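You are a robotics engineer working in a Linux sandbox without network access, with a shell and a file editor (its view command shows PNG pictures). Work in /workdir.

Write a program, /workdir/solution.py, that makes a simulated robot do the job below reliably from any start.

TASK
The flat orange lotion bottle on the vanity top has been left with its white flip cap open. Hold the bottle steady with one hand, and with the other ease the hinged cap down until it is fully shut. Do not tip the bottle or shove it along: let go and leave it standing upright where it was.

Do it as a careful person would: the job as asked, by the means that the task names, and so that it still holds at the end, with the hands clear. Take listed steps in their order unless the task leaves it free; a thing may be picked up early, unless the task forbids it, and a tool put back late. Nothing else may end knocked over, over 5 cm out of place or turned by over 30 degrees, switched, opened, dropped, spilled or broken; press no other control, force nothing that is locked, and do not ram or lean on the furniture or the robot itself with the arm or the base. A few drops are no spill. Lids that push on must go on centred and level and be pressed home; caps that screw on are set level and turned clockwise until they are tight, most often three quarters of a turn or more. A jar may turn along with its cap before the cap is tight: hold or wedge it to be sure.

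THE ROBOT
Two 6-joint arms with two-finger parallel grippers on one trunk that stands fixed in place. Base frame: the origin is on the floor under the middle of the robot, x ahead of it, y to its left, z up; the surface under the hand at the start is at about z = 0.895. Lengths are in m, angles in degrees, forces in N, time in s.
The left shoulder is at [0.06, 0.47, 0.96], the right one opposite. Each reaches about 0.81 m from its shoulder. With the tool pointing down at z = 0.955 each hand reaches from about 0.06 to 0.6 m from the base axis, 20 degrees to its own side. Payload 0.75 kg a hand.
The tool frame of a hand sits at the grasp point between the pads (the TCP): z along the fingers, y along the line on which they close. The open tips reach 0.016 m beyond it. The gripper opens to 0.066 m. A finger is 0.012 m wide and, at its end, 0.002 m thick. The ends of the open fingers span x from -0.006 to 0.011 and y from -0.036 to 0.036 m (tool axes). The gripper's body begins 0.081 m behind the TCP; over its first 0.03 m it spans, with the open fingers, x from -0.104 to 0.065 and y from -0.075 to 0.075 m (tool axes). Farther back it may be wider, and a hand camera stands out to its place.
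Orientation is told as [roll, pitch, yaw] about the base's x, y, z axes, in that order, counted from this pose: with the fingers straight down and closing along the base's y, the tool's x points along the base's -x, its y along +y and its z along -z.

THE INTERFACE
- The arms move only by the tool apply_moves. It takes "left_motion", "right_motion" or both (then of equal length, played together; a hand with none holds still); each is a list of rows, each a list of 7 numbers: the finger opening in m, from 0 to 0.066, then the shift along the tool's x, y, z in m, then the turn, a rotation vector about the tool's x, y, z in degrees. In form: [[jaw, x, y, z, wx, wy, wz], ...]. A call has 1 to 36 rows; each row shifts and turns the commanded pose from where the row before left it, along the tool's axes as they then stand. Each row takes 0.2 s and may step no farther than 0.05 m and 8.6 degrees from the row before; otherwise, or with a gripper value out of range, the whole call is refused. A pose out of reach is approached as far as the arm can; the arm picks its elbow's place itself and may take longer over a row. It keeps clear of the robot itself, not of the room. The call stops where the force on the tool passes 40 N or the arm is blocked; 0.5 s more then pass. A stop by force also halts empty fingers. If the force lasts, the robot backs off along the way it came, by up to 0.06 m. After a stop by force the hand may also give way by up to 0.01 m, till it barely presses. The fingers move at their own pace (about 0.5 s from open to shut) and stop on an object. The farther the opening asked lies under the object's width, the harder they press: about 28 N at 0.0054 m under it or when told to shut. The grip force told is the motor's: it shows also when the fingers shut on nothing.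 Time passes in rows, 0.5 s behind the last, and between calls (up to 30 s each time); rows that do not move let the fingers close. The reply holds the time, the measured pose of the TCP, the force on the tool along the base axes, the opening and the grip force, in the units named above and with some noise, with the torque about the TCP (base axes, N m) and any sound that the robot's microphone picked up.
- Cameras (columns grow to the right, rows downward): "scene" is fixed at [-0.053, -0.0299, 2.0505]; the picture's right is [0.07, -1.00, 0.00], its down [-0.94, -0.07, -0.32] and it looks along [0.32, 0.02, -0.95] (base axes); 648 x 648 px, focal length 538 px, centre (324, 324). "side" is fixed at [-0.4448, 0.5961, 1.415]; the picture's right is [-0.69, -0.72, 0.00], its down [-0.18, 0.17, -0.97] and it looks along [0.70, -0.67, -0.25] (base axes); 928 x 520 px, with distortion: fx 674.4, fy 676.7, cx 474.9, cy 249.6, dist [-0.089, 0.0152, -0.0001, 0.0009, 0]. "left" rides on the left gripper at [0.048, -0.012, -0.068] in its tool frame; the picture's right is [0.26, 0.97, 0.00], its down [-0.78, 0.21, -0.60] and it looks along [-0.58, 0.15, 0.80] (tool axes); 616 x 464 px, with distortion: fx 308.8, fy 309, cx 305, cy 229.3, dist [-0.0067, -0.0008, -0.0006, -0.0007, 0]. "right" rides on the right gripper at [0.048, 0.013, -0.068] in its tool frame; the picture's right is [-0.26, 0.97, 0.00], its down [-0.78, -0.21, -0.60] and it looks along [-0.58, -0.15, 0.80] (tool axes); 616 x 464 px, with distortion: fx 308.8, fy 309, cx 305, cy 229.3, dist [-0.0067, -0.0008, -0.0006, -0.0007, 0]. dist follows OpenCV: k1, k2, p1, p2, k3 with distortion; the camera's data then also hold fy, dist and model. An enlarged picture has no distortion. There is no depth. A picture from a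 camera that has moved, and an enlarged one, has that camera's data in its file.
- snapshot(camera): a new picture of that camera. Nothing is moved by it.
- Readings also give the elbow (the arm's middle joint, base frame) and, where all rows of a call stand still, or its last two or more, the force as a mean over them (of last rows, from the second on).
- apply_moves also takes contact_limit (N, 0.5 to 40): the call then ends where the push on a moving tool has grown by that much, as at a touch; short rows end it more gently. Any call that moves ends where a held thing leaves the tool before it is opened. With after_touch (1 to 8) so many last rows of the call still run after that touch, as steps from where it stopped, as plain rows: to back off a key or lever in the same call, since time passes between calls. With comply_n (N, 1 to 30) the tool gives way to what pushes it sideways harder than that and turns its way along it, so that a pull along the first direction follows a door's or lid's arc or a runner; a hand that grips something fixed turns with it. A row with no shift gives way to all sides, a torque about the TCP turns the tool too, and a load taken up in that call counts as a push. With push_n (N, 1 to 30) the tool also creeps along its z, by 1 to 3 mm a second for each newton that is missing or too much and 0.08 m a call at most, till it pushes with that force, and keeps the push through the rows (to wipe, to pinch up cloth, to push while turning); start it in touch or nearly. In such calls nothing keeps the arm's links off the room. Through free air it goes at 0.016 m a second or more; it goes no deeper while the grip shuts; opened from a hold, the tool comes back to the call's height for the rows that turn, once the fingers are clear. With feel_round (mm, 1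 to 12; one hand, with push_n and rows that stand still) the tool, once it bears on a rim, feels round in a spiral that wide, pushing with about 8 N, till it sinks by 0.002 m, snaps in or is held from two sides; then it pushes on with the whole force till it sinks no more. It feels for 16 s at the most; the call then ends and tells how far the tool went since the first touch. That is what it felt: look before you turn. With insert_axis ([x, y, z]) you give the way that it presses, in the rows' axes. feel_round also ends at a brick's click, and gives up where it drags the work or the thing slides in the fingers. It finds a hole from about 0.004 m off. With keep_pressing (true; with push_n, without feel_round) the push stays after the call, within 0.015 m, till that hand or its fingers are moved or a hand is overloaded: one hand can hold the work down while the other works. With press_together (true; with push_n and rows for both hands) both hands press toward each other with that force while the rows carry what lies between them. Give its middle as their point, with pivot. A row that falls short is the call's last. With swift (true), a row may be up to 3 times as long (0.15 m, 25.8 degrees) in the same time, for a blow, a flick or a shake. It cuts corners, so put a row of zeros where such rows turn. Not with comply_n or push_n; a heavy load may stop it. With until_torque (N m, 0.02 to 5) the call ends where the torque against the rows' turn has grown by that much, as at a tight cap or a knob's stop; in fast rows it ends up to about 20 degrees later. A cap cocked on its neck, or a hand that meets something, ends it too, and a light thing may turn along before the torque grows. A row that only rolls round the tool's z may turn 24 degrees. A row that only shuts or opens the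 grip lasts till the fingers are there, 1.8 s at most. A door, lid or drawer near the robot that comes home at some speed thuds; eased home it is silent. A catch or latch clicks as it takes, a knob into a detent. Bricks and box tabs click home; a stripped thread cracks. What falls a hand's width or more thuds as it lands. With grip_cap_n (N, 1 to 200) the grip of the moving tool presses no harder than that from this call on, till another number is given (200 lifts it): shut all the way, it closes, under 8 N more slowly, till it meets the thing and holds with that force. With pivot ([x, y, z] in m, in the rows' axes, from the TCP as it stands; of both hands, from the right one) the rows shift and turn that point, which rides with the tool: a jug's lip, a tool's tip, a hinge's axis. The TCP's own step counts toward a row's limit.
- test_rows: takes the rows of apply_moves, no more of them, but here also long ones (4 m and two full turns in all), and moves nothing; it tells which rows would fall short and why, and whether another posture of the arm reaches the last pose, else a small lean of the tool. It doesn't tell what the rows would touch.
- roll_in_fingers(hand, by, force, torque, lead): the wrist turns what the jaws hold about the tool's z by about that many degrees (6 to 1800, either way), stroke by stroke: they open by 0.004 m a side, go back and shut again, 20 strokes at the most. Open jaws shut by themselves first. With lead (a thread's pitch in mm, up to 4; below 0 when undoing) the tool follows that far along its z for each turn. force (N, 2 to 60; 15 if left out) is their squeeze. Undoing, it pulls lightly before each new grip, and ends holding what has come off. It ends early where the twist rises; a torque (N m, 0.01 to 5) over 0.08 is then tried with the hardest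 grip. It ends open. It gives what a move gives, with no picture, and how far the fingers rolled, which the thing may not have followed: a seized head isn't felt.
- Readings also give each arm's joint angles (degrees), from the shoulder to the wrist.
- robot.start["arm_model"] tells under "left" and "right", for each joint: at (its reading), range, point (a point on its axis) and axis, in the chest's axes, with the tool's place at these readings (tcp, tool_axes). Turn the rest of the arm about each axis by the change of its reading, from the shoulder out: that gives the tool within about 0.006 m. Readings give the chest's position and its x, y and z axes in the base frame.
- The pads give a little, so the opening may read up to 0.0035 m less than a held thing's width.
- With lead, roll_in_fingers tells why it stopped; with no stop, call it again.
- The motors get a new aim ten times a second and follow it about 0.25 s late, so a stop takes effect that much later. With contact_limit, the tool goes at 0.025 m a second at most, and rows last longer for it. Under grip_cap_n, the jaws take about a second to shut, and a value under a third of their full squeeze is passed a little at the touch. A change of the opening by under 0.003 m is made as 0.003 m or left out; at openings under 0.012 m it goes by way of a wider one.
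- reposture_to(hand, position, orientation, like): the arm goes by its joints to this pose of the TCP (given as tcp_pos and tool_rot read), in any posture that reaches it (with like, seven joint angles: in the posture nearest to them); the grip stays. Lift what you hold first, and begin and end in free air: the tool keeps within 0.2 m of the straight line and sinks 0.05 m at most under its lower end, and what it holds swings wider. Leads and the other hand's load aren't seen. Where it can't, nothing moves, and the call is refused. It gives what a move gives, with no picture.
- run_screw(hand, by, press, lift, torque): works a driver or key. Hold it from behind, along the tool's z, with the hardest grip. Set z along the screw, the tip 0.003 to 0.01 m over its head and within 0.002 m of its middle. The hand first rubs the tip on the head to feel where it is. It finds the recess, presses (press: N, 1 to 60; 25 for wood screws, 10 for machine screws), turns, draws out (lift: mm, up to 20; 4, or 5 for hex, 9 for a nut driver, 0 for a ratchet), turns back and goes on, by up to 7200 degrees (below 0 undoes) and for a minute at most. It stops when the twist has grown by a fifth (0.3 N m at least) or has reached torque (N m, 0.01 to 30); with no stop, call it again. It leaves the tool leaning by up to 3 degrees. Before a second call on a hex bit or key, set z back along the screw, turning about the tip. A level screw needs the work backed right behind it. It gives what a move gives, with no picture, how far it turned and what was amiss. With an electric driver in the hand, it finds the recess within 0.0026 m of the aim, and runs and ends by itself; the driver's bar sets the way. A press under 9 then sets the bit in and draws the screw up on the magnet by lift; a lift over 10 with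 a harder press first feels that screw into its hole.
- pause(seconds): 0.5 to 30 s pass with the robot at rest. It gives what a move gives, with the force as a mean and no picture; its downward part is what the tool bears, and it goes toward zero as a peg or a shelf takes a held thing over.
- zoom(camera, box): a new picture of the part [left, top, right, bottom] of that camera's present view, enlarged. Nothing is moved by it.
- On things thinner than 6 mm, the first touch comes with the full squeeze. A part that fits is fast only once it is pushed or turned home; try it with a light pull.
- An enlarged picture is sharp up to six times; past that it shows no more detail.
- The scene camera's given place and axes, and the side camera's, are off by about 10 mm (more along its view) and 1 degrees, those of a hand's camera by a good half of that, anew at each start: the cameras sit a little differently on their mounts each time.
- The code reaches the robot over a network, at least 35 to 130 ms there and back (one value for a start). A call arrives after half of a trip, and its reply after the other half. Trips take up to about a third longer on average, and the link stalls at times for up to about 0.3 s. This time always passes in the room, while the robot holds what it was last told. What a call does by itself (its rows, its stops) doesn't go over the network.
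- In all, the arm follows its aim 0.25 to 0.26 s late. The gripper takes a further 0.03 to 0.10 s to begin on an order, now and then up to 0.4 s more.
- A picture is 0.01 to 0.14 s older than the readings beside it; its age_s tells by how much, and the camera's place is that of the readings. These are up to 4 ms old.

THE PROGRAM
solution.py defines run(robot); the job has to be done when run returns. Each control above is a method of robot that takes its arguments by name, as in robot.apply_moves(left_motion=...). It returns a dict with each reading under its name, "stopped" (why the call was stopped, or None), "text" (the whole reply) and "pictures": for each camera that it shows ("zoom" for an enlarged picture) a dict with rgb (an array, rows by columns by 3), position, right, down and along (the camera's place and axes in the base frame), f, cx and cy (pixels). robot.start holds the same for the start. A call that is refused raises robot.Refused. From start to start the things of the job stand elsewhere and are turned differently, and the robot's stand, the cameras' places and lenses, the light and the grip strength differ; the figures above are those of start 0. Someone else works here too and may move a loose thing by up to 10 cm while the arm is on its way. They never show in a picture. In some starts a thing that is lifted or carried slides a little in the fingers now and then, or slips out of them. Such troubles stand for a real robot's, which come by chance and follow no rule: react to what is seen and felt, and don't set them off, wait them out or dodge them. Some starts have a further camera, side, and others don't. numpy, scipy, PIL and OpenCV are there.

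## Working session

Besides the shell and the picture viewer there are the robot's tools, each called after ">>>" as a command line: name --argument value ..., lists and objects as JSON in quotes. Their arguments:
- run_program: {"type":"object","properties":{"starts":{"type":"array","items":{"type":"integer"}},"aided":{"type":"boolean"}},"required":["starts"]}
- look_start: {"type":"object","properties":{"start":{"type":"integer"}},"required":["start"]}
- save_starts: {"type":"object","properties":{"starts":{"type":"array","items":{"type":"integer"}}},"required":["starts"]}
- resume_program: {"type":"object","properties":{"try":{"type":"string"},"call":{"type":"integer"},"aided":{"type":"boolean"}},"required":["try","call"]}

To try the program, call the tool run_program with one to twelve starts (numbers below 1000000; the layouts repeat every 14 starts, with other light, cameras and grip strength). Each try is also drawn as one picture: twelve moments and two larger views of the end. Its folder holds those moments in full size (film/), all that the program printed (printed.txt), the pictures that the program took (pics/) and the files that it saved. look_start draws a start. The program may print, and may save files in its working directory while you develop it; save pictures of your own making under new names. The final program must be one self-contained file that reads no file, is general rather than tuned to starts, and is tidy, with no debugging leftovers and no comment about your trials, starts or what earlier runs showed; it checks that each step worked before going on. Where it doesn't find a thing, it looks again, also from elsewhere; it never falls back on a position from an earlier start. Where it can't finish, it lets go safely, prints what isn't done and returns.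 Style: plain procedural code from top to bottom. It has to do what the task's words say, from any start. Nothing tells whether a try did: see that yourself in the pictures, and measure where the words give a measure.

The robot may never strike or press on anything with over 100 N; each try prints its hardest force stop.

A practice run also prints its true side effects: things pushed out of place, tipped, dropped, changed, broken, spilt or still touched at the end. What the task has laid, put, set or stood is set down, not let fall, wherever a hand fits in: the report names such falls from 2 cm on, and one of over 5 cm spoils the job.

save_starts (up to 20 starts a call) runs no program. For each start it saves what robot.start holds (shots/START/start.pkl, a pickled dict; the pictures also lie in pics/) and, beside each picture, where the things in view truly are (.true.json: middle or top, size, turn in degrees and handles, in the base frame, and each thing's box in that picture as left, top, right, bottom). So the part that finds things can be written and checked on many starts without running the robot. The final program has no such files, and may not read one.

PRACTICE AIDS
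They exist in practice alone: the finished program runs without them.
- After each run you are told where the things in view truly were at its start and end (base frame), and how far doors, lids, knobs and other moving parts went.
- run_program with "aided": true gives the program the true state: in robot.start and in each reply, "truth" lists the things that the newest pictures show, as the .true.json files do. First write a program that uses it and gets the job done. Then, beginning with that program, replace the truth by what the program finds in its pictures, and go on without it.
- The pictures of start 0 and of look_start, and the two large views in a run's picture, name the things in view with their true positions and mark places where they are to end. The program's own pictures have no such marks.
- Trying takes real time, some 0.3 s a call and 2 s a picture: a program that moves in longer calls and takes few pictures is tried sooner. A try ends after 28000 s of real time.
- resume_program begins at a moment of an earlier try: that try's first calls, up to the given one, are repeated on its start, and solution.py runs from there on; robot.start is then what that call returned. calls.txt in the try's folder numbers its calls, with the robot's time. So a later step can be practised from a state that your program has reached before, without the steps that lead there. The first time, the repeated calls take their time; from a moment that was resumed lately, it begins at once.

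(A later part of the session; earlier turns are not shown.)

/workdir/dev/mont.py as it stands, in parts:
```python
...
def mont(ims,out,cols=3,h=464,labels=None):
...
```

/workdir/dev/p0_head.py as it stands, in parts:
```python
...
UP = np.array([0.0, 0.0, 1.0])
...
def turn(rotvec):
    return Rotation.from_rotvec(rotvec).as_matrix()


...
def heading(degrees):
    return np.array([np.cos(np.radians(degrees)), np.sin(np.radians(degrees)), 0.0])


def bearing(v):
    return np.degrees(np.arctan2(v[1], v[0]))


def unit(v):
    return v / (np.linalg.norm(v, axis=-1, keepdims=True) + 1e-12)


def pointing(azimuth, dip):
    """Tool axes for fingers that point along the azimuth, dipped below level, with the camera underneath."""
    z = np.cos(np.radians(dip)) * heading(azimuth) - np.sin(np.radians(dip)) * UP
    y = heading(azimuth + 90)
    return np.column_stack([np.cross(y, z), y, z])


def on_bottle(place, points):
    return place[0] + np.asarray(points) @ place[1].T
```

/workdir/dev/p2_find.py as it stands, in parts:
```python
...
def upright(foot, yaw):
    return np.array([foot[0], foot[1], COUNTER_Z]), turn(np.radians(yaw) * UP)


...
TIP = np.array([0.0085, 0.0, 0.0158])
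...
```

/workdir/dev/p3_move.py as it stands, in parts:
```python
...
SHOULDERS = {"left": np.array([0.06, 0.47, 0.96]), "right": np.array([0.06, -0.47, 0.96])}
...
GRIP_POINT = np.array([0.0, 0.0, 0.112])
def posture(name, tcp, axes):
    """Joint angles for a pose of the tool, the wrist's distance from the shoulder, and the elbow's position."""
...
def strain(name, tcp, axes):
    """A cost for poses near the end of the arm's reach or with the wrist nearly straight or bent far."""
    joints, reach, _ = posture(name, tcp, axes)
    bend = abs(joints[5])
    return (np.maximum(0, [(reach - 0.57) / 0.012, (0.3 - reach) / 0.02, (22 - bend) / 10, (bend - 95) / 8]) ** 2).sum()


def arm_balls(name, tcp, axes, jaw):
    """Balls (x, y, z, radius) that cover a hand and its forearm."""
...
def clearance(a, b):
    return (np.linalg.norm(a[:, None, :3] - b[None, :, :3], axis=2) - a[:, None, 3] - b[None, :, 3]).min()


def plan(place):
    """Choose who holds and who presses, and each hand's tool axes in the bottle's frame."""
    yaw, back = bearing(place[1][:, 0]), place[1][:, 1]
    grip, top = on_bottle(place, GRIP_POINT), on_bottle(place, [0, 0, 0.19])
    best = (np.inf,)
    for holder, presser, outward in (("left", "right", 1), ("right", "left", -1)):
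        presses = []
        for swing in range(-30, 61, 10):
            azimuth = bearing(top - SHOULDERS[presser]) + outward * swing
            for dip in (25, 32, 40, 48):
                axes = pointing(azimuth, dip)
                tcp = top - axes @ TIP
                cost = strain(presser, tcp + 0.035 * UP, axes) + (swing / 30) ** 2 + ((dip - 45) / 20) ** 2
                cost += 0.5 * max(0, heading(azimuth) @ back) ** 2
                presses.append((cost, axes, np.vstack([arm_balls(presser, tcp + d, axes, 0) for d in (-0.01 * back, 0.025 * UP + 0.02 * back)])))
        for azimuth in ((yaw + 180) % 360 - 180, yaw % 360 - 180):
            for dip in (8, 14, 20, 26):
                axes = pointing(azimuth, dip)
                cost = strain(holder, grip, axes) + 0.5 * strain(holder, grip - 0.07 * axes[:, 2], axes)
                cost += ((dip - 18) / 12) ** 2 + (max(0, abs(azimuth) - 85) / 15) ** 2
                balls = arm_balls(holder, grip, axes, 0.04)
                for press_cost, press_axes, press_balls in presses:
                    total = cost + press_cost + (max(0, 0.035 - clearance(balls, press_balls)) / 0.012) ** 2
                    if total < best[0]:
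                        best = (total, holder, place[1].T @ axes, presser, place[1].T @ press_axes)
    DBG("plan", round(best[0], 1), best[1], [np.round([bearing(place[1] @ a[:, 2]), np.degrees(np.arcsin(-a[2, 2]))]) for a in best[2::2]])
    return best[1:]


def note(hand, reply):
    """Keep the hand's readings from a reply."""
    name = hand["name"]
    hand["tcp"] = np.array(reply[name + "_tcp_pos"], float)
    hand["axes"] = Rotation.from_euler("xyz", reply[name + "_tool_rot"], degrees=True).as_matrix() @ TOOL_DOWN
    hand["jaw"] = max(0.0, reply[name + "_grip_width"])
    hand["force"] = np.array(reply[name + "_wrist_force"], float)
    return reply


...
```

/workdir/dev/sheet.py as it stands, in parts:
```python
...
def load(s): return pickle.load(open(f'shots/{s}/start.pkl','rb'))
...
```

```bash
cd /workdir && cat dev/mont.py dev/viz.py; ls runs/005_start1 runs/005_start1/pics | head -60; cat > dev/v5.py <<'E'
import pickle,sys
sys.path.insert(0,'dev')
from mont import mont
L=pickle.load(open(sys.argv[1]+'/log.pkl','rb'))
print([(e[0]) for e in L])
ims=[];labs=[]
for e in L:
    if e[0] not in('look','endzoom'):
        ims.append(e[1]['rgb']);labs.append(e[0])
mont(ims,'/tmp/a.png',4,380,labs)
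ims=[];labs=[]
for e in L:
    if e[0] in('look','endzoom'):
        ims.append(e[1]['rgb']);labs.append(e[0])
mont(ims,'/tmp/b.png',4,330,labs)
E
python3 dev/v5.py runs/005_start1
```

```text
import cv2,sys,numpy as np
def mont(ims,out,cols=3,h=464,labels=None):
    L=[]
    for i,a in enumerate(ims):
        if isinstance(a,str): lab=a.split('/')[-1]; a=cv2.imread(a)
        else: lab=labels[i] if labels else str(i); a=np.ascontiguousarray(a[:,:,::-1])
        a=cv2.resize(a,(int(a.shape[1]*h/a.shape[0]),h),interpolation=cv2.INTER_AREA); cv2.putText(a,lab,(4,16),0,.5,(0,255,255),1,cv2.LINE_AA); L.append(a)
    rows=[np.hstack(L[i:i+cols]) for i in range(0,len(L),cols)]
    W=max(r.shape[1] for r in rows)
    cv2.imwrite(out,np.vstack([np.pad(r,((0,0),(0,W-r.shape[1]),(0,0))) for r in rows]))
if __name__=='__main__':
    mont(sys.argv[4:],sys.argv[1],int(sys.argv[2]),int(sys.argv[3]))
def overlay(c,pl,opening=60,scale=2):
    im=cv2.resize(c['rgb'],None,fx=scale,fy=scale); P,N=orange_borders(c,pl,opening)
    for a in project(c,on_bottle(pl,P)): cv2.circle(im,(int(a[0]*scale),int(a[1]*scale)),2,(0,255,0),-1)
    for a in project(c,on_bottle(pl,np.vstack(lid_parts(opening)+[COLLAR]))): cv2.circle(im,(int(a[0]*scale),int(a[1]*scale)),1,(255,0,0),-1)
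    return im
runs/005_start1:
calls.txt
film
film.png
log.pkl
pics
printed.txt
solution.py

runs/005_start1/pics:
000_left.json
000_left.png
000_right.json
000_right.png
000_scene.json
000_scene.png
000_side.json
000_side.png
001_zoom.json
001_zoom.png
003_right.json
003_right.png
025_right.json
025_right.png
027_right.json
027_right.png
029_right.json
029_right.png
032_right.json
032_right.png
034_right.json
034_right.png
036_right.json
036_right.png
040_right.json
040_right.png
041_zoom.json
041_zoom.png
043_left.json
043_left.png
045_left.json
045_left.png
049_left.json
049_left.png
050_zoom.json
050_zoom.png
056_zoom.json
056_zoom.png
059_zoom.json
059_zoom.png
063_zoom.json
063_zoom.png
066_zoom.json
066_zoom.png
070_zoom.json
070_zoom.png
073_zoom.json
073_zoom.png
074_zoom.json
074_zoom.png
['look', 'look', 'look', 'look', 'look', 'look', 'look', 'look', 'gripped', 'look', 'look', 'look', 'hover', 'arc60', 'arc30', 'arc0', 'press1', 'press3', 'press5', 'pressed', 'lifted', 'look', 'endzoom', 'look', 'endzoom', 'look', 'end']
```

View /tmp/a.png

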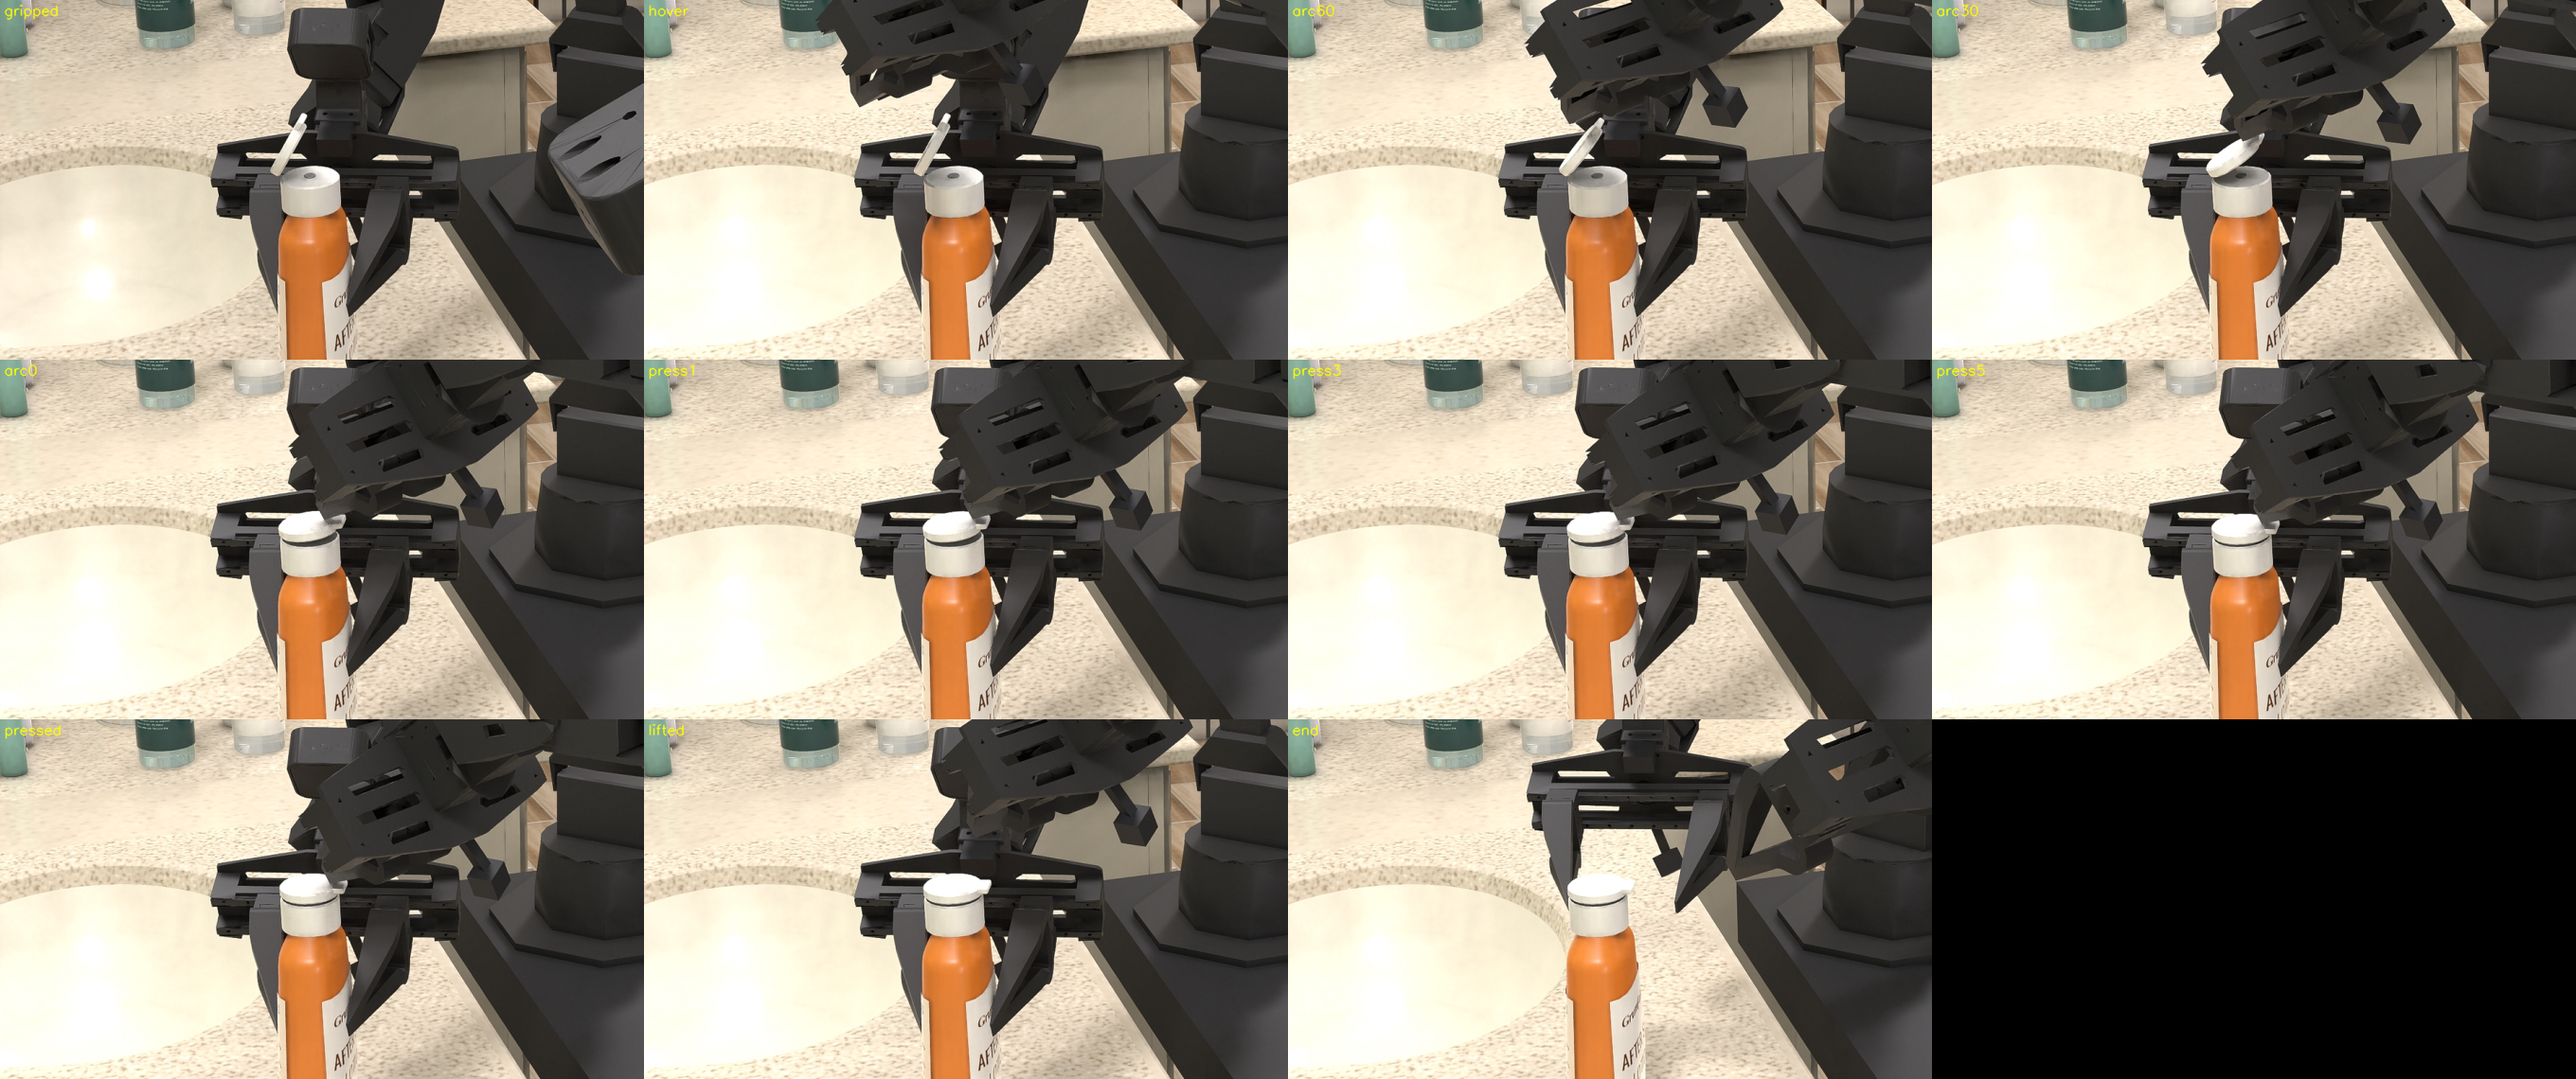

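View /tmp/b.png

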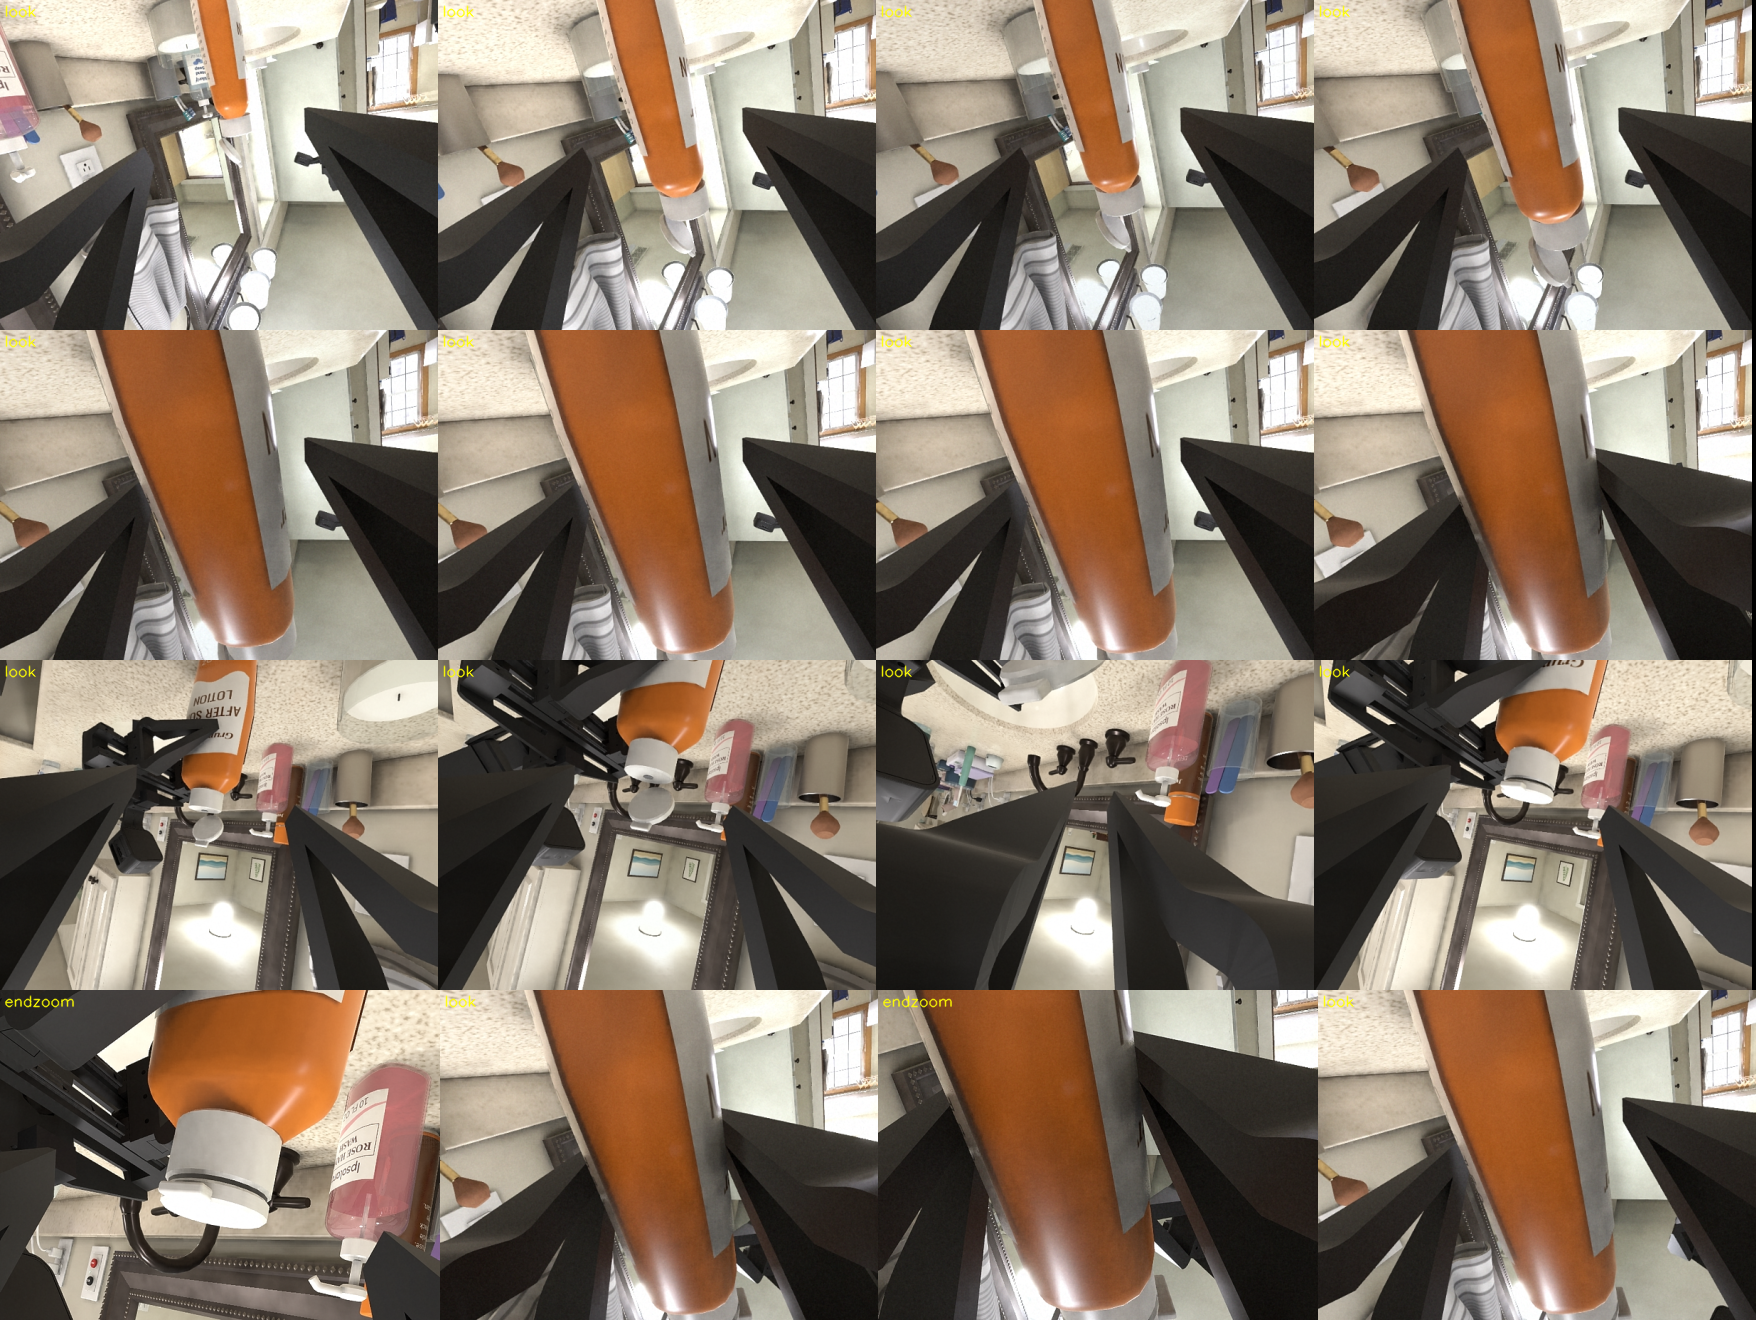

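```bash
cd /workdir && sed -n 40,80p runs/005_start1/calls.txt | cut -c1-330; cat runs/005_start1/pics/049_left.json | head -50
```

```text
40 41.2 s apply_moves
41 43.1 s apply_moves
42 43.2 s snapshot
43 43.5 s zoom
44 44.7 s apply_moves
45 45.9 s apply_moves
46 47.4 s apply_moves
47 48.4 s apply_moves
48 48.5 s zoom
49 49.5 s apply_moves
50 50.6 s apply_moves
51 50.7 s zoom
52 51.8 s apply_moves
53 52.8 s apply_moves
54 53.0 s zoom
55 54.2 s apply_moves
56 55.4 s apply_moves
57 55.5 s zoom
58 56.8 s apply_moves
59 58.0 s apply_moves
60 58.1 s zoom
61 59.3 s apply_moves
62 60.6 s apply_moves
63 60.7 s zoom
64 60.8 s zoom
65 62.9 s apply_moves
66 63.0 s zoom
67 64.6 s apply_moves
68 64.7 s snapshot
69 64.9 s zoom
70 65.0 s snapshot
71 65.2 s zoom
72 66.8 s apply_moves
73 67.8 s apply_moves
74 67.9 s snapshot
75 71.0 s apply_moves
76 71.1 s zoom
{"position": [0.3807, 0.0273, 1.1483], "right": [0.6775, 0.6912, -0.2516], "down": [0.2269, 0.1289, 0.9654], "along": [0.6996, -0.7112, -0.0695], "f": 308.8, "cx": 305.0, "cy": 229.3, "fy": 309.0, "dist": [-0.0067, -0.0008, -0.0006, -0.0007, 0], "model": "radial", "age_s": 0.041}
```

```bash
cd /workdir && cat > dev/dbg.py <<'E'
import pickle, time
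LOG = []
CALLS = []
def DBG(*a):
    print(*a)
def KEEP(*a):
    LOG.append(a)
def SAVE():
    pickle.dump(LOG, open('log.pkl', 'wb'))
    pickle.dump(CALLS, open('calls.pkl', 'wb'))
def TRUTH(r):
    T = {o['name']: o for o in r.get('truth', [])}
    b, c = T.get('after sun lotion'), T.get('after sun lotion cap')
    return (b and (b['centre'], b['yaw'], b['tilt']), c and c['now'])
class Spy:
    def __init__(self, robot):
        self._r = robot; self.start = robot.start; self.Refused = robot.Refused
    def __getattr__(self, name):
        f = getattr(self._r, name)
        def call(**k):
            r = f(**k)
            CALLS.append((name, k, {a: b for a, b in r.items() if a != 'pictures'}))
            if r.get('heard') or r.get('stopped'):
                print('!!', len(CALLS), name, r.get('clock'), r.get('heard'), r.get('stopped'))
            return r
        return call
E
python3 - <<'E'
import re
s=open('/workdir/dev/p3_move.py').read()
a=s.index('def plan(place):'); b=s.index('def note(hand, reply):')
new='''def holds(place):
    """Ways to take the bottle by its flat faces: (cost, hand, tool axes)."""
    yaw, grip = bearing(place[1][:, 0]), on_bottle(place, GRIP_POINT)
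    ways = []
    for name, side, askew, dip in product(SHOULDERS, (0, 180), (0, -8, 8, -16, 16), (8, 14, 20, 26)):
        azimuth = (yaw + side + askew + 180) % 360 - 180
        axes = pointing(azimuth, dip)
        cost = strain(name, grip, axes) + 0.5 * strain(name, grip - 0.07 * axes[:, 2], axes)
        ways.append((cost + ((dip - 18) / 12) ** 2 + (max(0, abs(azimuth) - 85) / 15) ** 2 + (askew / 4) ** 2, name, axes))
    return sorted(ways, key=lambda way: way[0])[:16]


def best_press(place, holder, holder_axes):
    """The easiest way for the other hand to reach the lid, clear of the holding arm: (cost, hand, tool axes)."""
    name, outward = ("right", 1) if holder == "left" else ("left", -1)
    top, back = on_bottle(place, [0, 0, 0.19]), place[1][:, 1]
    holding_arm = arm_balls(holder, on_bottle(place, GRIP_POINT), holder_axes, 0.04)
    ways = []
    for swing, dip in product(range(-30, 61, 10), (25, 32, 40, 48)):
        azimuth = bearing(top - SHOULDERS[name]) + outward * swing
        axes = pointing(azimuth, dip)
        tcp = top - axes @ TIP
        gap = min(clearance(holding_arm, arm_balls(name, tcp + d, axes, 0)) for d in (-0.01 * back, 0.025 * UP + 0.02 * back))
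        cost = strain(name, tcp + 0.035 * UP, axes) + (swing / 30) ** 2 + ((dip - 45) / 20) ** 2
        ways.append((cost + 0.5 * max(0, heading(azimuth) @ back) ** 2 + (max(0, 0.035 - gap) / 0.012) ** 2, name, axes))
    return min(ways, key=lambda way: way[0])


def best_hold(place):
    """The hold that is easiest for both hands together: (cost, hand, tool axes)."""
    return min(holds(place), key=lambda way: way[0] + best_press(place, *way[1:])[0])


'''
open('/workdir/dev/p3_move.py','w').write(s[:a]+new+s[b:])
h=open('/workdir/dev/p0_head.py').read()
h=h.replace('import cv2\n','from itertools import product\n\nimport cv2\n',1)
open('/workdir/dev/p0_head.py','w').write(h)
E
cat > dev/lib.py <<'E'
import os
_d=os.path.dirname(os.path.abspath(__file__))
exec(''.join(open(os.path.join(_d,f)).read() for f in ('p0_head.py','dbg.py','p1_see.py','p2_find.py','p3_move.py','viz.py')))
E
cat > dev/t6.py <<'E'
import sys,pickle,time,json
sys.path.insert(0,'dev')
from lib import *
S=pickle.load(open('shots/0/start.pkl','rb'))
M=S['arm_model']
print({k:(v if k!='joints' else len(v)) for k,v in M['left'].items()} if isinstance(M['left'],dict) else M['left'])
for s in range(14):
    T={o['name']:o for o in json.load(open([os.path.join(f'shots/{s}/pics',f) for f in os.listdir(f'shots/{s}/pics') if 'scene.true' in f][0]))} if False else None
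E
python3 dev/t6.py; ls shots/0 shots/0/pics; head -c 600 shots/0/pics/*scene.true.json
```

```text
{'at': [0.09, -19.22, 0.0, 90.83, -0.05, 108.93, 0.11], 'range': [[-175.0, 175.0], [-104.0, 70.0], [0.0, 0.0], [2.0, 178.0], [-175.0, 175.0], [-105.0, 126.0], [-175.0, 175.0]], 'point': [[0.06, 0.47, -0.0481], [0.06, 0.47, 0.0], [0.06, 0.47, 0.0], [0.0175, 0.4701, 0.3029], [0.2072, 0.4698, 0.366], [0.3021, 0.4696, 0.3975], [0.3011, 0.4697, 0.2928]], 'axis': [[0.0, 0.0, -1.0], [0.0016, 1.0, 0.0], [0.0, 0.0, 0.0], [0.0016, 1.0, 0.0], [-0.9489, 0.0015, -0.3155], [0.0013, 1.0, 0.0009], [0.0094, -0.0009, 1.0]], 'slides': [False, False, False, False, False, False, False], 'tcp': [0.3003, 0.4698, 0.1978], 'tool_axes': [[-1.0, -0.0014, 0.0086], [-0.0014, 1.0, 0.0009], [-0.0086, 0.0009, -1.0]]}
shots/0:
pics
start.pkl

shots/0/pics:
000_left.json
000_left.png
000_left.true.json
000_right.json
000_right.png
000_right.true.json
000_scene.json
000_scene.png
000_scene.true.json
000_side.json
000_side.png
000_side.true.json
{"time_s": 0.0, "things": [{"name": "after sun lotion", "centre": [0.325, 0.055, 0.986], "size": [0.07, 0.041, 0.182], "yaw": -105.0, "tilt": 0, "foot_top_z": [0.895, 1.077], "box": [277, 289, 311, 334]}, {"name": "after sun lotion cap", "centre": [0.335, 0.052, 1.095], "handles": [[0.327, 0.054, 1.111]], "moves": "turns", "axis": [0.26, 0.97, 0.0], "pivot": [0.341, 0.051, 1.078], "now": 60.0, "shut_open": [0.0, 125.0], "box": [284, 284, 302, 292]}, {"name": "hand soap pump", "centre": [0.656, 0.35, 1.074], "moves": "slides", "axis": [0.0, 0.0, -1.0], "now": -0.0, "shut_open": [0.0, 0.014], "b
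```

```bash
cd /workdir && cat > dev/t6.py <<'E'
import sys,pickle,time,json
sys.path.insert(0,'dev')
from lib import *
S=pickle.load(open('shots/0/start.pkl','rb'))
M=S['arm_model']
def fk(name,q):
    m=M[name]; p=np.array(m['tcp']); R=np.array(m['tool_axes']).T
    for j in range(6,-1,-1):
        if j==2: continue
        T=turn(np.radians(q[j]-m['at'][j])*unit(np.array(m['axis'][j]))); o=np.array(m['point'][j])
        p=o+T@(p-o); R=T@R
    return p+[0,0,0.96],Rotation.from_matrix(R).as_matrix()
def bottle_balls(pl):
    return np.array([[*on_bottle(pl,[x,0,z]),0.022] for x in(-.015,.015) for z in np.arange(0.02,0.21,0.02)])
def sweep(name,q0,q1,pl):
    c=[];z=[]
    for t in np.linspace(0,1,25):
        p,R=fk(name,q0+t*(q1-q0)); b=arm_balls(name,p,R,0.066)
        c.append(clearance(b,bottle_balls(pl))); z.append((b[:,2]-b[:,3]).min()-0.895)
    return min(c),c[-1],min(z)
if __name__=='__main__':
    rng=np.random.default_rng(0)
    rows=[]
    t=time.time()
    for k in range(250):
        pl=upright([rng.uniform(.24,.66),rng.uniform(-.17,.17)],rng.uniform(-180,180))
        ch,h,Rh=best_hold(pl); cp,p,Rp=best_press(pl,h,Rh)
        q1=posture(h,on_bottle(pl,GRIP_POINT)-0.16*Rh[:,2],Rh)[0]; q1b=posture(h,on_bottle(pl,GRIP_POINT),Rh)[0]
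        flat=unit(Rp[:,2]*[1,1,0]); q2=posture(p,pl[0]+0.21*UP-0.14*flat,Rp)[0]
        a=sweep(h,np.array(M[h]['at']),q1,pl); b=sweep(p,np.array(M[p]['at']),q2,pl)
        yaw=bearing(pl[1][:,0]); sk=(bearing(Rh[:,2])-yaw+90)%180-90
        rows.append([*pl[0][:2],yaw,ch,cp,sk,*a,*b,np.abs(q1-q1b).max(),posture(h,on_bottle(pl,GRIP_POINT),Rh)[1],posture(h,on_bottle(pl,GRIP_POINT)-0.16*Rh[:,2],Rh)[1]])
    print((time.time()-t)/250)
    R=np.array(rows); np.set_printoptions(precision=3,suppress=True,linewidth=200)
    print('min',R.min(0)); print('max',R.max(0))
    print(R[(R[:,3]+R[:,4]>12)|(R[:,6]<0.06)|(R[:,9]<0.05)|(R[:,8]<0.04)|(R[:,12]>100)][:40])
E
python3 dev/t6.py
```

```text
0.2392685899734497
min [   0.243   -0.168 -179.892    0.028    0.022   -8.      -0.002    0.094    0.072    0.084    0.091    0.174   15.649    0.259    0.225]
max [  0.658   0.167 179.82   87.256 144.351  16.      0.108   0.108   0.147   0.104   0.104   0.195 173.263   0.668   0.556]
[[   0.247    0.107  148.592    0.577    0.708    0.       0.051    0.095    0.147    0.096    0.096    0.195   31.681    0.303    0.296]
 [   0.633    0.107 -179.014    4.694   87.287   -8.       0.086    0.108    0.072    0.094    0.094    0.174   32.812    0.511    0.399]
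 [   0.6     -0.159   82.676    0.028   96.692    0.       0.101    0.101    0.122    0.094    0.094    0.174   16.392    0.543    0.526]
 [   0.314    0.123   14.926    0.111    0.737    0.       0.042    0.106    0.097    0.103    0.103    0.194   16.394    0.556    0.528]
 [   0.366   -0.026 -169.805    0.111    0.821    0.       0.047    0.106    0.097    0.101    0.101    0.194   21.346    0.436    0.407]
 [   0.498   -0.04   178.996    0.694    1.741    0.       0.056    0.108    0.072    0.1      0.1      0.195   19.889    0.565    0.519]
 [   0.652    0.063   54.165   11.307    2.905    0.       0.108    0.108    0.072    0.102    0.102    0.174   90.329    0.609    0.465]
 [   0.614   -0.093   44.347    0.321   46.933    0.       0.1      0.106    0.097    0.103    0.103    0.174   35.407    0.49     0.358]
 [   0.341    0.128 -158.916    0.111    0.706    0.       0.055    0.106    0.097    0.102    0.102    0.194   19.619    0.546    0.493]
 [   0.381   -0.119  -17.878    0.111    0.975    0.       0.057    0.105    0.097    0.103    0.103    0.194   21.389    0.555    0.5  ]
 [   0.574   -0.092 -161.272    0.694   25.065    0.       0.086    0.108    0.072    0.097    0.097    0.174   32.28     0.46     0.332]
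 [   0.284    0.044  153.776    0.111    0.105    0.       0.054    0.105    0.097    0.103    0.103    0.194   26.537    0.357    0.316]
 [   0.425    0.155   -0.038    0.694    6.969    0.       0.054    0.108    0.072    0.098    0.098    0.174   26.356    0.365    0.33 ]
 [   0.419    0.041  178.235    0.694    0.987   -0.       0.046    0.108    0.072    0.1      0.1      0.195   20.482    0.459    0.429]
 [   0.639   -0.014   92.782   21.218    8.702    8.       0.108    0.108    0.072    0.094    0.094    0.174   54.857    0.618    0.538]
 [   0.631   -0.131   82.445    0.187   97.467    0.       0.105    0.105    0.097    0.094    0.094    0.174   15.825    0.573    0.542]
 [   0.63     0.159 -174.706    4.694  144.351   -8.       0.084    0.108    0.072    0.094    0.094    0.174   29.435    0.484    0.376]
 [   0.603    0.164  164.596    0.694  110.779   -0.       0.087    0.108    0.072    0.096    0.096    0.174   32.444    0.44     0.306]
 [   0.577    0.144  -84.193    0.028   61.548    0.       0.101    0.101    0.122    0.093    0.093    0.174   16.858    0.53     0.512]
 [   0.252    0.075 -174.243    0.111    0.76     0.      -0.001    0.106    0.097    0.102    0.102    0.194   17.553    0.534    0.549]
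 [   0.268    0.116 -155.992    0.111    0.554    0.       0.048    0.106    0.097    0.101    0.103    0.194   17.519    0.517    0.477]
 [   0.385   -0.024  167.782    0.111    0.936   -0.       0.054    0.105    0.097    0.103    0.103    0.195   18.891    0.482    0.441]
 [   0.613   -0.093 -135.16     0.275   47.092    0.       0.1      0.106    0.097    0.103    0.103    0.174   35.205    0.489    0.358]
 [   0.361    0.029   19.473    0.111    0.507    0.       0.059    0.106    0.097    0.103    0.103    0.194   19.425    0.46     0.407]
 [   0.643   -0.044   18.94     0.694   41.377    0.       0.094    0.108    0.072    0.098    0.098    0.174   41.986    0.541    0.407]
 [   0.411    0.139 -164.496    2.012    0.642    0.       0.058    0.108    0.072    0.099    0.099    0.194   29.503    0.584    0.523]
 [   0.244   -0.046 -151.693    0.111    0.511    0.       0.049    0.106    0.097    0.102    0.102    0.194   27.81     0.346    0.316]
 [   0.636   -0.127  131.32    33.165    0.534    0.       0.108    0.108    0.072    0.103    0.103    0.185   74.036    0.636    0.484]
 [   0.265   -0.041  -25.281    0.111    0.522    0.       0.052    0.105    0.097    0.104    0.104    0.194   21.004    0.439    0.401]
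 [   0.658   -0.063 -114.224    0.294   59.548    0.       0.105    0.105    0.097    0.098    0.098    0.174   37.868    0.575    0.482]
 [   0.61     0.106   60.44    12.217    0.423    0.       0.108    0.108    0.072    0.102    0.102    0.185   81.604    0.611    0.469]
 [   0.643    0.145   89.369    4.97   126.138    8.       0.105    0.105    0.097    0.093    0.093    0.174   15.649    0.581    0.555]
 [   0.601   -0.086 -129.151    0.111   34.471    0.       0.103    0.105    0.097    0.101    0.101    0.174   33.371    0.489    0.366]
 [   0.46    -0.14   173.499    0.694   11.7      0.       0.05     0.108    0.072    0.096    0.096    0.174   22.913    0.414    0.386]
 [   0.651    0.031  -64.915    0.843   32.974    0.       0.108    0.108    0.072    0.099    0.099    0.174   42.721    0.575    0.465]
 [   0.314   -0.038 -157.358    0.111    0.526    0.       0.055    0.106    0.097    0.103    0.103    0.194   24.775    0.377    0.333]
 [   0.607   -0.009  148.544    0.904    3.167    0.       0.103    0.108    0.072    0.1      0.1      0.174  166.277    0.538    0.393]
 [   0.657    0.096   -5.207    0.694   97.247    0.       0.086    0.108    0.072    0.093    0.093    0.174   36.025    0.541    0.43 ]
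 [   0.392   -0.028   14.908    0.111    0.601    0.       0.06     0.106    0.097    0.103    0.103    0.195   21.128    0.429    0.377]
 [   0.287   -0.032 -179.892    0.111    0.972    0.      -0.002    0.106    0.097    0.103    0.103    0.194   19.915    0.449    0.474]]
```

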